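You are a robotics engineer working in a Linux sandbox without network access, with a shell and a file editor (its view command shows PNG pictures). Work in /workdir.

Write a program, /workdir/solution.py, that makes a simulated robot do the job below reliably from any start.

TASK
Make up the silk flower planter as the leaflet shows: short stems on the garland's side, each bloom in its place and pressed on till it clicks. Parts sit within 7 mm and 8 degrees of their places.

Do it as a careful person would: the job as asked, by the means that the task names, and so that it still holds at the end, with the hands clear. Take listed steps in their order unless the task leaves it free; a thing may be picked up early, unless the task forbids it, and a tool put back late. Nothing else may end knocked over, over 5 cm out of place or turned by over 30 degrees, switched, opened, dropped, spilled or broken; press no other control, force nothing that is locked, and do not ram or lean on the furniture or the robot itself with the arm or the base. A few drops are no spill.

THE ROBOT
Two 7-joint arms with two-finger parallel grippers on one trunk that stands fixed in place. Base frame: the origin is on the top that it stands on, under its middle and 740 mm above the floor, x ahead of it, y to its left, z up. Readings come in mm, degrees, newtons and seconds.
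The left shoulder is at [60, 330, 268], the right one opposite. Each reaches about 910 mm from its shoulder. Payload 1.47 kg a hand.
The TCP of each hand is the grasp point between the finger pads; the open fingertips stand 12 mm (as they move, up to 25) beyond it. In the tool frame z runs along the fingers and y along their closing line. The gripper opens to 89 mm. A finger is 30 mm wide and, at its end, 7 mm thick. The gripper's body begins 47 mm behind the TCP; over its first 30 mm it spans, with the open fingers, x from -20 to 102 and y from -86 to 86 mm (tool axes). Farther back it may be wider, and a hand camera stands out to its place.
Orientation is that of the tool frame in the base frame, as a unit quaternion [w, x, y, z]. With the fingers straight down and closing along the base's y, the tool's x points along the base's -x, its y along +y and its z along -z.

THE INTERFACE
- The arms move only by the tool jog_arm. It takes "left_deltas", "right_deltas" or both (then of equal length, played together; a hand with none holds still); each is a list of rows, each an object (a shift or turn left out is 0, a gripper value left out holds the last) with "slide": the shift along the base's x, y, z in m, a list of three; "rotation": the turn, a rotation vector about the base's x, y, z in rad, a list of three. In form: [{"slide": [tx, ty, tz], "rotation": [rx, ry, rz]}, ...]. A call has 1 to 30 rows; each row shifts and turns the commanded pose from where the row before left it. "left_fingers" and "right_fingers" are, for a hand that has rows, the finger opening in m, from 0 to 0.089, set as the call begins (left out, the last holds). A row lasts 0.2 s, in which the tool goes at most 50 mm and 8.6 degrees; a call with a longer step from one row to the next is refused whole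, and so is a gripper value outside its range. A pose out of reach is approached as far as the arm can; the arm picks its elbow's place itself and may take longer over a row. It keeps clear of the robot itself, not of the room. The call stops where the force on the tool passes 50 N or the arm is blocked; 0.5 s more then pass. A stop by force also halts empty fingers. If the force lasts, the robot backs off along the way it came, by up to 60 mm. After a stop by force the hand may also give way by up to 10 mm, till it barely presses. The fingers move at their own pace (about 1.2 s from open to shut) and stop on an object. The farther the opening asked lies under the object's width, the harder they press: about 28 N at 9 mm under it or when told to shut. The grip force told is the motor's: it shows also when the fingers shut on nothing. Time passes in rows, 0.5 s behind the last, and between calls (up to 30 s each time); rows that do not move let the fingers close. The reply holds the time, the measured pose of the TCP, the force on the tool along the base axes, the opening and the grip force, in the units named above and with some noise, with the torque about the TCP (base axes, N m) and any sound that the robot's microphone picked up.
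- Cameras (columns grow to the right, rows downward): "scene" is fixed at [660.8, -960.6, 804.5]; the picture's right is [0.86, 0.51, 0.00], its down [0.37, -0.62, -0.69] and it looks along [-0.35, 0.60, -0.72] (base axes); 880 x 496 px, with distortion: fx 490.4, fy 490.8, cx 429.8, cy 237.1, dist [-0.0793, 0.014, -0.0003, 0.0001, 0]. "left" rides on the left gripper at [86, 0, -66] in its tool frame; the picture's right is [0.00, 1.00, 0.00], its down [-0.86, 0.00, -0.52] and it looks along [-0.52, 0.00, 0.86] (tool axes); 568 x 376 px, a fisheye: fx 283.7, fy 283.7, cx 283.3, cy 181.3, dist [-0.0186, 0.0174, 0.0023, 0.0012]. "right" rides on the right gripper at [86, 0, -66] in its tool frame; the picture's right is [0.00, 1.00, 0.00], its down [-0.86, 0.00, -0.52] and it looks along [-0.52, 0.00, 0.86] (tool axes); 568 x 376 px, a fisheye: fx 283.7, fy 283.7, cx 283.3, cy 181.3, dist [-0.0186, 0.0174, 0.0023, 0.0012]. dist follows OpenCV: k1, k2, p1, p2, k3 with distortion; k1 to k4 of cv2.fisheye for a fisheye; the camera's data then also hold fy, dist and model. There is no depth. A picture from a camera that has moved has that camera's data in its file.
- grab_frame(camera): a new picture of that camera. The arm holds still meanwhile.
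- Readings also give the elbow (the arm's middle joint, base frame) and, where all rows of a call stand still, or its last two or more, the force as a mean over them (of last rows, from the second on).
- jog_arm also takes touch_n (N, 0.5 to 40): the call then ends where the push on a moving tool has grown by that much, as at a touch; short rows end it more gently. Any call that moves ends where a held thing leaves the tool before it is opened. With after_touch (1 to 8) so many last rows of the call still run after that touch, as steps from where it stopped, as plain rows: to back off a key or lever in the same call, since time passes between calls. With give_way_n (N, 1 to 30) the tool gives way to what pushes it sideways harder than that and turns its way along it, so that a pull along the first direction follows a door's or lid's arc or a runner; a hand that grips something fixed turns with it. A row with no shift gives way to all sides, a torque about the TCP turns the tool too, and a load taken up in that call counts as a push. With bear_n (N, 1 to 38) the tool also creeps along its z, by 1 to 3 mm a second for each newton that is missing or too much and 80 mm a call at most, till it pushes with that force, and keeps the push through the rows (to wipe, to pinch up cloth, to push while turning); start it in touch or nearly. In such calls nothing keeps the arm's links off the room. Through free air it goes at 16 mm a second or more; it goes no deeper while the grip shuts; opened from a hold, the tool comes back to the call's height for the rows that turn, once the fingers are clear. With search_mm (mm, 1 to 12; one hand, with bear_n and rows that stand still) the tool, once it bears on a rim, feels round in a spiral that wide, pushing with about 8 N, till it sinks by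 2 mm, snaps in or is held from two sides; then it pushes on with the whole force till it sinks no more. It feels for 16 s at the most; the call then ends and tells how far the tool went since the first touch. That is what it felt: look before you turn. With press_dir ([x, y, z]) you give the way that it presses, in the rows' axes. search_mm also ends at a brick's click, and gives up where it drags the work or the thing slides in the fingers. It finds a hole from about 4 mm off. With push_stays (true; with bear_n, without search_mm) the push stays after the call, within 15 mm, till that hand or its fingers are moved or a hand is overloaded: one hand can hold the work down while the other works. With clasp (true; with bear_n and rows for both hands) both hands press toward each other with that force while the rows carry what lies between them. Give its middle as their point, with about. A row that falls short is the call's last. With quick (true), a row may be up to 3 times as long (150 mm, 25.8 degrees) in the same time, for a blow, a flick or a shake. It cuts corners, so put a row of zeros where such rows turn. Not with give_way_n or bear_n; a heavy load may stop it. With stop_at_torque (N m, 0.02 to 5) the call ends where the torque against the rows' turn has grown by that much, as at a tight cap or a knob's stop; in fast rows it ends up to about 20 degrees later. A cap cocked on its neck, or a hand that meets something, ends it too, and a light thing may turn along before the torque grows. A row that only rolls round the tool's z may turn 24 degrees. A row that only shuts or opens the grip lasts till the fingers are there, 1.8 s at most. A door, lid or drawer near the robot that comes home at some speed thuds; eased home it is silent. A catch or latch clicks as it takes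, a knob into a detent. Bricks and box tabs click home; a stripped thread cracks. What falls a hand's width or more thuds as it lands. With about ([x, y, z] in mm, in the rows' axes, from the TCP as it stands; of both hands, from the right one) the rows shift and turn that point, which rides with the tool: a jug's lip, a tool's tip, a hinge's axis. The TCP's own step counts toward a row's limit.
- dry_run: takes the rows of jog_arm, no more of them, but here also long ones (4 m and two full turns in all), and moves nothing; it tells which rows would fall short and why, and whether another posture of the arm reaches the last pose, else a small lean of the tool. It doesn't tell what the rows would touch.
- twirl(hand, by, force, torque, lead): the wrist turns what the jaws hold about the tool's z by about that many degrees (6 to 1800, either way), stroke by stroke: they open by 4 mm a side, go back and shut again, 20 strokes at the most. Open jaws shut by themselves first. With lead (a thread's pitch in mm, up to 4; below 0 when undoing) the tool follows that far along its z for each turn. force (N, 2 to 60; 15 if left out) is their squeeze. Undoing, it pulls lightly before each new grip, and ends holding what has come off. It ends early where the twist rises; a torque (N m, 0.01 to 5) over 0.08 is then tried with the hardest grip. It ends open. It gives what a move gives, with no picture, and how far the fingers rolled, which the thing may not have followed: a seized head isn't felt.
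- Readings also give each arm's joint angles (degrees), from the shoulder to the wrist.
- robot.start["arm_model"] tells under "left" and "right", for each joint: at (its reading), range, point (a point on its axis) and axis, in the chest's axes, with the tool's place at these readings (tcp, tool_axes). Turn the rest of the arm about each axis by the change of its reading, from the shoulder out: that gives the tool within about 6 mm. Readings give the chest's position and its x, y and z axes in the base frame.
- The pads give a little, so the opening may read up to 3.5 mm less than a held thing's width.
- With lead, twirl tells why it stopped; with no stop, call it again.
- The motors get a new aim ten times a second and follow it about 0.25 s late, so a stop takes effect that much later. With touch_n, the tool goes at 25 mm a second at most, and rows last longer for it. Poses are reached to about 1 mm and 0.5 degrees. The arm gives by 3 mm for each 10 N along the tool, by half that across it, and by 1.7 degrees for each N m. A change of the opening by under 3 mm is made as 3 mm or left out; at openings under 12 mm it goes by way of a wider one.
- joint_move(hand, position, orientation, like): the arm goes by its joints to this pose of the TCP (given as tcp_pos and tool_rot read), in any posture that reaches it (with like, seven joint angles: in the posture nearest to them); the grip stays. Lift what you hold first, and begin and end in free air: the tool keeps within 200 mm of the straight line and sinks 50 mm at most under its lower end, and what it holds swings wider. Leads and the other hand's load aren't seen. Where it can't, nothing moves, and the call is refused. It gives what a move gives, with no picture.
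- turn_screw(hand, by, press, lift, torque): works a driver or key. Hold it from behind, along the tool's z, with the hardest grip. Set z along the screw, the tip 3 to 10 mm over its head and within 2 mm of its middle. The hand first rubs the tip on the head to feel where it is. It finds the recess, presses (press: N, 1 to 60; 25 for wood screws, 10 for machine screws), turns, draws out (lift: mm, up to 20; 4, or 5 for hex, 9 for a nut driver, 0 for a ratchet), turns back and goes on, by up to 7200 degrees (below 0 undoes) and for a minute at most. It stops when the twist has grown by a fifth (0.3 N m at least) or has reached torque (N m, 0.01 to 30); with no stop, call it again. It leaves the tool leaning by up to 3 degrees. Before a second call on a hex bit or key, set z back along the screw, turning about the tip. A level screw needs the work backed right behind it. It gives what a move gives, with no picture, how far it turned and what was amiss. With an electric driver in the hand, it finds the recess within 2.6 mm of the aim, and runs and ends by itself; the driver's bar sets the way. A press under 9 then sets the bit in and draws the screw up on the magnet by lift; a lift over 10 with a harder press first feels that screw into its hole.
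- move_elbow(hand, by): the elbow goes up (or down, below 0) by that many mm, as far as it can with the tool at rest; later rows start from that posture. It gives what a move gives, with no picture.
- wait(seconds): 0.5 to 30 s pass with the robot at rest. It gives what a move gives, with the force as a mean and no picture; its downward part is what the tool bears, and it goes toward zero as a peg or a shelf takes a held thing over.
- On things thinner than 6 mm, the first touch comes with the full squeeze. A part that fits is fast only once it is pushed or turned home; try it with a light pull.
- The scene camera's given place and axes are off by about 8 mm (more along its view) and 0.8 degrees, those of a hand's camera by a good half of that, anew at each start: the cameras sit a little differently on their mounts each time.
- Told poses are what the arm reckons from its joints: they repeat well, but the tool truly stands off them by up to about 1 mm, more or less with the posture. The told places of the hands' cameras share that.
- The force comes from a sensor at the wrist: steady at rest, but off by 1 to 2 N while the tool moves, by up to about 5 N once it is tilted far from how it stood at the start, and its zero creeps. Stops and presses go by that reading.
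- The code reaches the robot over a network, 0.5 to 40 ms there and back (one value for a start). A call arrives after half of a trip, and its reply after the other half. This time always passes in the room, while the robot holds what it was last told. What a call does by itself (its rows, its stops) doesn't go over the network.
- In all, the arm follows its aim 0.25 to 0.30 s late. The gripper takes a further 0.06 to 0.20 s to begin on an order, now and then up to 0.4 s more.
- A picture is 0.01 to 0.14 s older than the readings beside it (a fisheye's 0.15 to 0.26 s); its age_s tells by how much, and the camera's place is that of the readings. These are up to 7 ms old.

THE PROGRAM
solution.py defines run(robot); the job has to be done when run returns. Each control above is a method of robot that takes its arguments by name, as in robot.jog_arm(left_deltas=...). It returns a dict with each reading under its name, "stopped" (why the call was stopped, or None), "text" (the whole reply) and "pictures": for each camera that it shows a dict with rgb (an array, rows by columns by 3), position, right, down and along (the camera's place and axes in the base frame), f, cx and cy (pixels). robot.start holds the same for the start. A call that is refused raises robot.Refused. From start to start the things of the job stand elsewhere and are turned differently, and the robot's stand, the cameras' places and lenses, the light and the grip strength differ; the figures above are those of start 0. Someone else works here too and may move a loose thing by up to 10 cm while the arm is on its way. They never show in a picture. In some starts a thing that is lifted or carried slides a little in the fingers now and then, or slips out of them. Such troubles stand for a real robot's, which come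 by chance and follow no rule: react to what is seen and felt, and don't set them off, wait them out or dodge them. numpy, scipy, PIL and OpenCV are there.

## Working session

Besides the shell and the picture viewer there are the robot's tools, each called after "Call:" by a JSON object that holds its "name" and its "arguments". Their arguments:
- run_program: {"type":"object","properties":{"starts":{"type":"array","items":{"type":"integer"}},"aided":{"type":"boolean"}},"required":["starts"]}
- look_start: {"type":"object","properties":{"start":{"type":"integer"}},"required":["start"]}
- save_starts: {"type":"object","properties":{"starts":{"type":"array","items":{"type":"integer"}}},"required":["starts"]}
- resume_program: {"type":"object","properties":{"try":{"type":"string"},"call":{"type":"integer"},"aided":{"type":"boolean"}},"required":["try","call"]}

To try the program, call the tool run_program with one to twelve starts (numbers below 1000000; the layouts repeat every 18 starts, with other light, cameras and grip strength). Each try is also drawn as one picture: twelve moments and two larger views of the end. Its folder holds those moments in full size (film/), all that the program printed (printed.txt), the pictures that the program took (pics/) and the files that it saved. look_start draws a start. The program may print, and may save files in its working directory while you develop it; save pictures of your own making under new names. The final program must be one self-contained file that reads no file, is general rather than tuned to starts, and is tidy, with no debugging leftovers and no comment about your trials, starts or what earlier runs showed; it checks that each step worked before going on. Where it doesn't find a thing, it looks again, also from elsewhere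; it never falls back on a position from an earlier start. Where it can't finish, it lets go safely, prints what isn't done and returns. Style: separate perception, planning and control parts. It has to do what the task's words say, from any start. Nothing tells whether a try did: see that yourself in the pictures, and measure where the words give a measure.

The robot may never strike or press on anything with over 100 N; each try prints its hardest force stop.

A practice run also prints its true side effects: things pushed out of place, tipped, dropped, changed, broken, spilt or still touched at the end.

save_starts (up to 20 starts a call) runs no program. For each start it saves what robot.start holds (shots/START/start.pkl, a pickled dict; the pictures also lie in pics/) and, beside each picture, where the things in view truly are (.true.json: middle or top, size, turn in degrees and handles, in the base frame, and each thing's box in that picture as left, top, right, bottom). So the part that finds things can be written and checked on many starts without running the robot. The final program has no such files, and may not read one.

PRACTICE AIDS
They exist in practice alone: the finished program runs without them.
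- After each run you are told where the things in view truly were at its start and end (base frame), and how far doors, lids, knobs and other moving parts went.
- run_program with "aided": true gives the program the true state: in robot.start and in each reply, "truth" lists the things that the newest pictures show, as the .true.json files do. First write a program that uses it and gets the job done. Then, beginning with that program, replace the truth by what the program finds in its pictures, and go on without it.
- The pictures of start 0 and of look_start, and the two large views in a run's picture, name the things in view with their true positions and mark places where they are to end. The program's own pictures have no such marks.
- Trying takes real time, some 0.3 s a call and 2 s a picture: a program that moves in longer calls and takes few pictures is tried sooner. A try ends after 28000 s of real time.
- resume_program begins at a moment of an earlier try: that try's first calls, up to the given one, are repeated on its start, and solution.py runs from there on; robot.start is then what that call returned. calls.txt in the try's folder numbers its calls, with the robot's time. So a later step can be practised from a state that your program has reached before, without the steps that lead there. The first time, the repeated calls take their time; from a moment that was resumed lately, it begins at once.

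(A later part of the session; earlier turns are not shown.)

View /workdir/tmp/a.png

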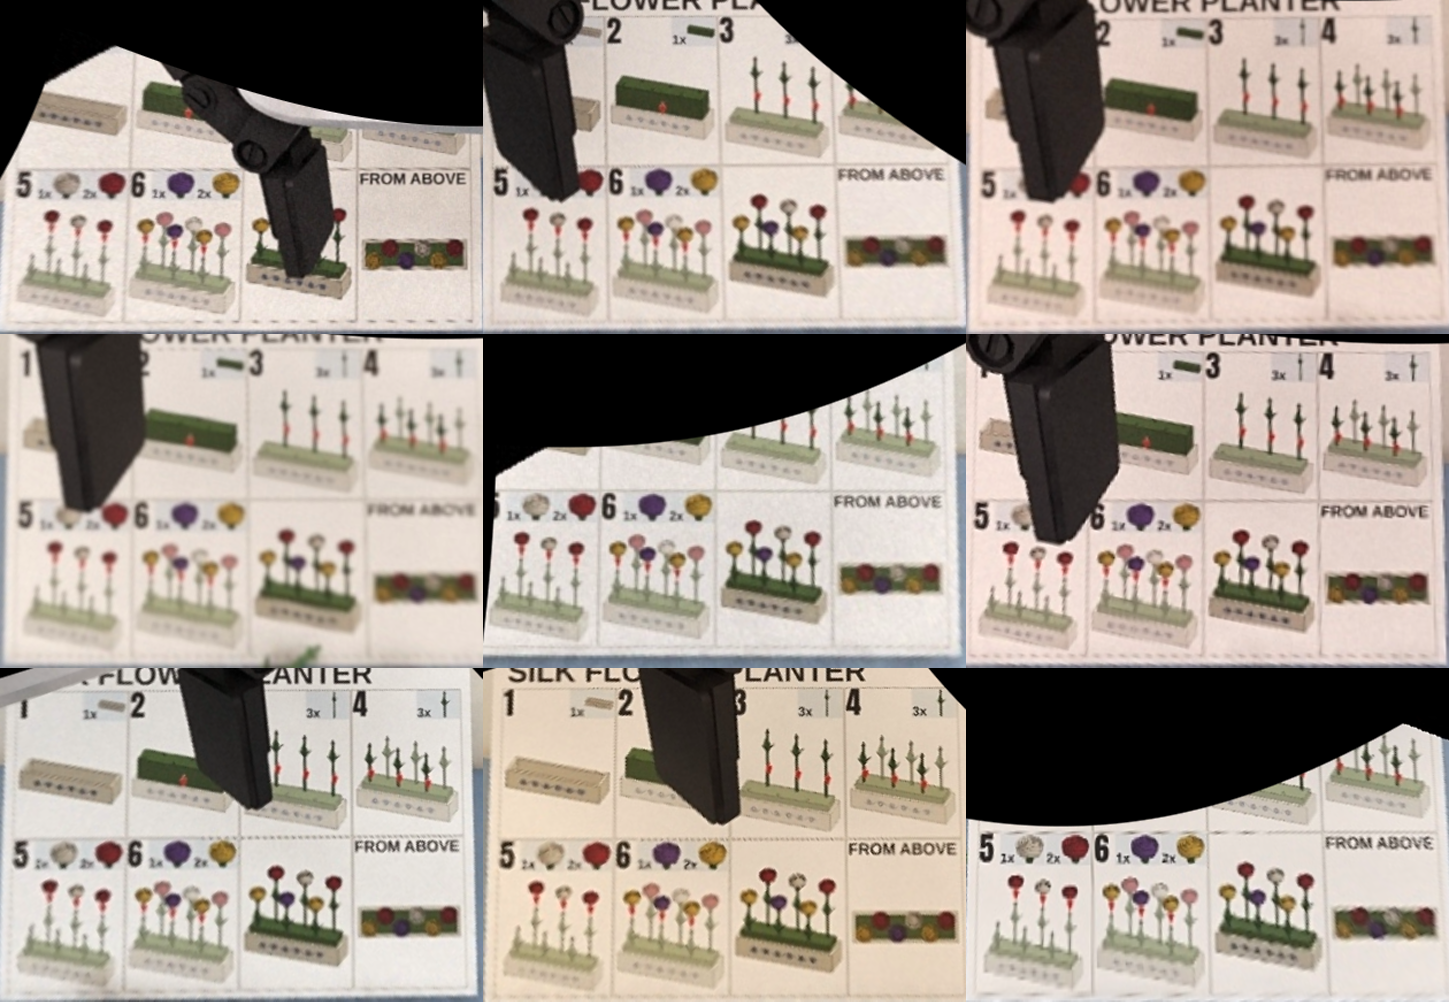

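```bash
cd /workdir && cp solution.py tmp/before_wrap.py && awk 'length>120 {print FILENAME": "FNR": "$0}' src/*.py | sed 's#src/##'
```

```text
c_view.py: 90:         classes = [colour_classes(tint - usual.astype(np.float32), near_robot) for tint in (self.tint, self.ground_tint)]
d_fit.py: 127:         J, offsets, sigma = np.column_stack([effects(found, now), np.ones(len(found))]), found[:, 6] - moved[6], found[:, 7]
d_fit.py: 130:         share = (np.abs(offsets - J @ step + moved[6] - np.clip(moved[6], -0.5, 0.5)) < 2.5 * sigma).sum() / (len(rows) + 10)
d_fit.py: 141:             walls = [wall for crate in things if isinstance(crate, Crate) and crate is not thing for wall in crate.walls()]
d_fit.py: 148:         camera.correct(camera.correction + robust_step(np.vstack(blocks), found[:, 6], found[:, 7], reach, doubt, moved)[:6])
d_fit.py: 164:     return sorted(((best[i, j], (i, j), yaws[np.argmax([score[i, j] for score in scores])]) for i, j in peaks), reverse=True)[:3]
d_fit.py: 210:             if (classes[rim] == OLIVE).mean() > 0.75 and norm(offsets[blob] - centre).max() < 6.5 and norm(centre) < reach:
d_fit.py: 252:              [(a, y, (0, 1, 0)) for a in np.linspace(8 - x, x - 8, 40)] + [(x, b, (1, 0, 0)) for b in np.linspace(8 - y, y - 8, 16)]]
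d_fit.py: 275:         points = planter.pose.out(grid(np.arange(-90, 90), [side * (SIZES["planter"][1] / 2 + 0.3)], np.arange(12, 46)).reshape(-1, 3))
d_fit.py: 289:     """From -1 where the views show that a thing is not there to 1 where they show its colour; 0 where they don't tell."""
e_find.py: 29:         points = (cells[:, None] + self.FINE * grid(*[(-1, 0, 1)] * 3).reshape(-1, 3) @ self.table.frame.R.T).reshape(-1, 3)
e_find.py: 88:     """The stem in a hole, where it may also stand too high or upside down, and the share of its outline that is seen."""
e_find.py: 151:         likely = sum(np.exp(-((leans - lean) / 18) ** 2 - ((height - waist) / 6) ** 2) for lean, waist in BLOOM_RESTS.items())
e_find.py: 157:     standing, _ = fit(Part(bloom.kind, standing - BLOOM_WAIST * UP, UP), views, walls, (10, 10, 0.2, *SHIFT_ONLY[3:]), reaches=(12, 8))
e_find.py: 158:     starts = [(standing.middle, UP, (10, 10, 0.5, *SHIFT_ONLY[3:])), (middle, UP, SHIFT_ONLY), (middle, -UP, SHIFT_ONLY)]
e_find.py: 159:     for at, leans, doubt in ((middle, range(12, 170, 12), (5, 5, 5, 8, 8, 8)), (lying, [ON_ITS_SIDE], (5, 5, 0.5, 1, 1, 12))):
e_find.py: 162:     fits = [fit(Part(bloom.kind, at - BLOOM_WAIST * axis, axis), views, walls, doubt, reaches=(5, 3, 2)) for at, axis, doubt in starts]
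e_find.py: 188:     rough = Crate("holder", Pose(kept.mean(0), axes_from(UP - line * line[2], line)) * Pose(-SIZES["holder"][2] / 2 * UP))
e_find.py: 204:         standing = Crate("holder", upright(level(holder.pose.p) + height * UP, bearing(holder.pose.R[:, 0])), height > 0)
e_find.py: 237:     fits = [fit(believed.placed(start * pivot.inverse()), bare, (), doubt, start, reaches=(10, 6, 3, 2)) for start in starts]
f_scene.py: 28:         return [self.table.wall()] + [solid for thing in self.things() if thing not in without for solid in thing.solids()]
f_scene.py: 52:         steps = [{hole: kind for hole, kind in step.items() if not ((hole, kind) in self.mounted or kind == "holder" and self.seated)}
f_scene.py: 87:             if presence(part, views, self.walls()) < -0.2 or hole in self.unchecked and stem_at(part, views, self.walls())[1] < 0.25:
f_scene.py: 109:             crate = planter_round(self.holder) if kind == "planter" and self.seated else find_crate(kind, views, self.table, walls)
f_scene.py: 163:         stem, share = fit(stem, views, self.walls() + blooms, (2, 2, 1.5, 1, 1, 1e-3), Pose(stem.at(HOLE_DEPTH)), reaches=(6, 3, 2))
l_body.py: 39:         [(x, y + thick, tip - 0.3, 0.3) for x in (0.3 - FINGER_HALF_WIDTH, FINGER_HALF_WIDTH - 0.3) for thick in (0.3, 6.2)],
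m_world.py: 21: KEEP_OUT = [Balls(np.vstack([beads((77, y, 53, 73), (77, y, 74, 73)), beads((55, y, 56, 73), (55, y, 200, 73), spacing=0.4)]))
o_look.py: 19:     for swing, steeper, farther in itertools.product((0, -15, 15, -35, 35, -60, 60, -100, 100, 180), (0, 14, -12, 30), (0, 45, 100)):
o_look.py: 21:         apart = min((angle_between(*([(pose * HAND_EYE).p, view.pose.p] - target) @ across) for view in taken), default=90)
o_look.py: 25:     sights = target + unit([(pose * HAND_EYE).p - target for pose in poses])[:, None] * np.arange(38, distance, 12)[:, None]
o_look.py: 26:     bulky = [solid for solid in room if not isinstance(solid, Turned) or solid.outline[:, 1].max() > 10 and not isinstance(solid, Foliage)]
o_look.py: 84:         """The tool poses for pictures that are worth taking, and their costs; the sample is any picture of that hand."""
o_look.py: 87:         gains = np.array([(cdist([eye.p], self.eyes).min() > 120) * lack[self._seen(sample, eye)].sum() for eye in eyes])
p_grasp.py: 42:     spans = {52: 0, 108: 70} if stem.kind == "short" else {76: 0, 64: 8, 90: 12, 103: 25, **({} if mounting else {48: 40, 163: 70})}
p_grasp.py: 82:     families = (holder_holds if thing.kind == "holder" else stem_holds if thing.is_stem else bloom_holds)(thing, mounting)
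p_grasp.py: 83:     return sorted((sorted(family, key=lambda hold: hold.cost) for family in families), key=lambda family: family[0].cost)
p_grasp.py: 149:     costs = np.array([tightness(gaps) + 2 * np.maximum(TRAVEL_GAP - gaps[-1].min(1), 0) + 2 * k for k, gaps in enumerate(sweeps)])
p_grasp.py: 156:     return [goals[k] for k, gap in zip(above, grasp_gaps(room, centres[above], spheres[:, 3]).min(1)) if gap > LEAST_GAP]
p_grasp.py: 176:     load[:, 3] -= np.maximum(TIGHT_GAP - clearance(room, at_rest[:, :3], at_rest[:, 3]), 0) * (thing.kind in STEM_LENGTH)
p_grasp.py: 192:     costs = np.array([options[k].cost for k in index]) + 0.5 * strain(q) + 0.08 * effort(q, here) + np.maximum(15 - slack, 0)
p_grasp.py: 215:         return place.placed(Pose().turned(turn(np.cross(UP, place.axis), 76 - place.lean), place.middle).shifted(5.5 * UP))
p_grasp.py: 283:     """The corner that leaves the gripper most room; the goal is the tool's pose when the holder is where it is let go."""
p_grasp.py: 329:             ways.append((0.2 * max(abs(yaw) - 60, 0), Part(kind, spot - level(axis) * STEM_LENGTH[kind] / 2 + 3 * UP, axis)))
p_grasp.py: 332:             ways.append((RANDOM.uniform(0, 20) + 0.1 * abs(yaw), Part(kind, spot + BLOOM_RESTS[lean] * UP - BLOOM_WAIST * axis, axis)))
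p_grasp.py: 339:     spots = spots[scene.table.holds(spots, 110) & (np.abs(norm(spots - level(shoulder)) - 440) < 230) & (spots[:, 0] > 100)]
p_grasp.py: 350:             if clearance(room, spheres[:, :3], spheres[:, 3]).min() > 28 and all(norm(place.middle - seen.middle) > 40 for seen in chosen):
p_grasp.py: 387:         """A way to set a thing down where it is free, and from where it can be brought to the place, if one is given."""
p_grasp.py: 401:             if any(best_visit(space.among(room + [TABLE_TOP]), here, options, picking=True) for space, here in self.stations.values()):
p_grasp.py: 419:             if min(solid.distance(part.probes()).min() for solid in place.solids() if not isinstance(solid, Foliage)) < 4:
r_rig.py: 26:         return Pose(self.state[hand + "_tcp_pos"], Rotation.from_quat(np.roll(self.state[hand + "_tool_rot"], -1)).as_matrix())
r_rig.py: 116:         """Go in a straight line, slowly over the last mm, till something pushes back. Returns how far the goal still is."""
r_rig.py: 139:             raise (Trouble if self.state["stopped"] else NoWay)(f"the {hand} hand came to a stop {distance:.0f} mm from its aim")
s_job.py: 92:         print("Not done: " + ", ".join(kind for step in steps for kind in step.values()) if steps else "The planter is made up.")
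s_job.py: 114:         return [self.scene.table.wall(), TABLE_TOP, Unexplored(self.scene.table, [arm.shoulder for arm in self.rig.arms.values()])]
s_job.py: 121:         work = self.scene.crates["planter"].middle if "planter" in self.scene.crates else table.frame.out([*(table.low + table.high) / 2, 0])
s_job.py: 146:         """Go to the handiest of the poses that the arm can get to, in a posture like the one given. False if to none."""
s_job.py: 163:             if self.go_to_any(self.space(), *viewpoints(target, distance, slant, yaw, side, views, self.scene.room(), line), near):
s_job.py: 178:         """Look the table over from above, with more pictures and with the other hand as long as something is missing."""
s_job.py: 199:             scene.take_stock([view for view in views if any(view.camera is rig.cameras[known] for known in self.calibrated)])
s_job.py: 217:             poses = [looking(level(pose.p) + shift + height * UP, 0, 25, yaw) for yaw in range(0, 360, 45) for shift in 90 * HEXAGONS[:7]]
s_job.py: 240:             holder, count = fit_holes(holder, [view for view in views + close if view.camera is camera], [camera], reach)
s_job.py: 251:         if own and fit_camera(own, [thing for thing in self.scene.things() if thing.kind != "leaflet"]) > 150 and camera.plausible:
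s_job.py: 259:         if hand not in self.refined and holder.lean < 3 and norm(level(holder.middle - self.rig.arms[hand].shoulder)) < 820:
s_job.py: 313:         views = self.inspect(thing.middle, 200, slant, yaw_of(visit.goal), visit.posture, thing.axis if is_stem else np.zeros(3))
s_job.py: 315:             views += self.look_at(thing.middle, 230, 45, [(bearing(thing.pose.R[:, 0]) + side, 0) for side in (90, -90)])
s_job.py: 386:         """Lower the load past a rim that lies so far above the goal. Where it meets the rim, try beside; where it catches
s_job.py: 425:         entry = best_entry(rig.space(hand, self.room(), hand_spheres(rig.opening(hand))), rig.joints(hand), goal, holder)
s_job.py: 452:         self.scene.check_hole(hole, self.inspect(place.at(place.length - 45), 190, 60, yaw_of(self.rig.pose(self.hand))))
```

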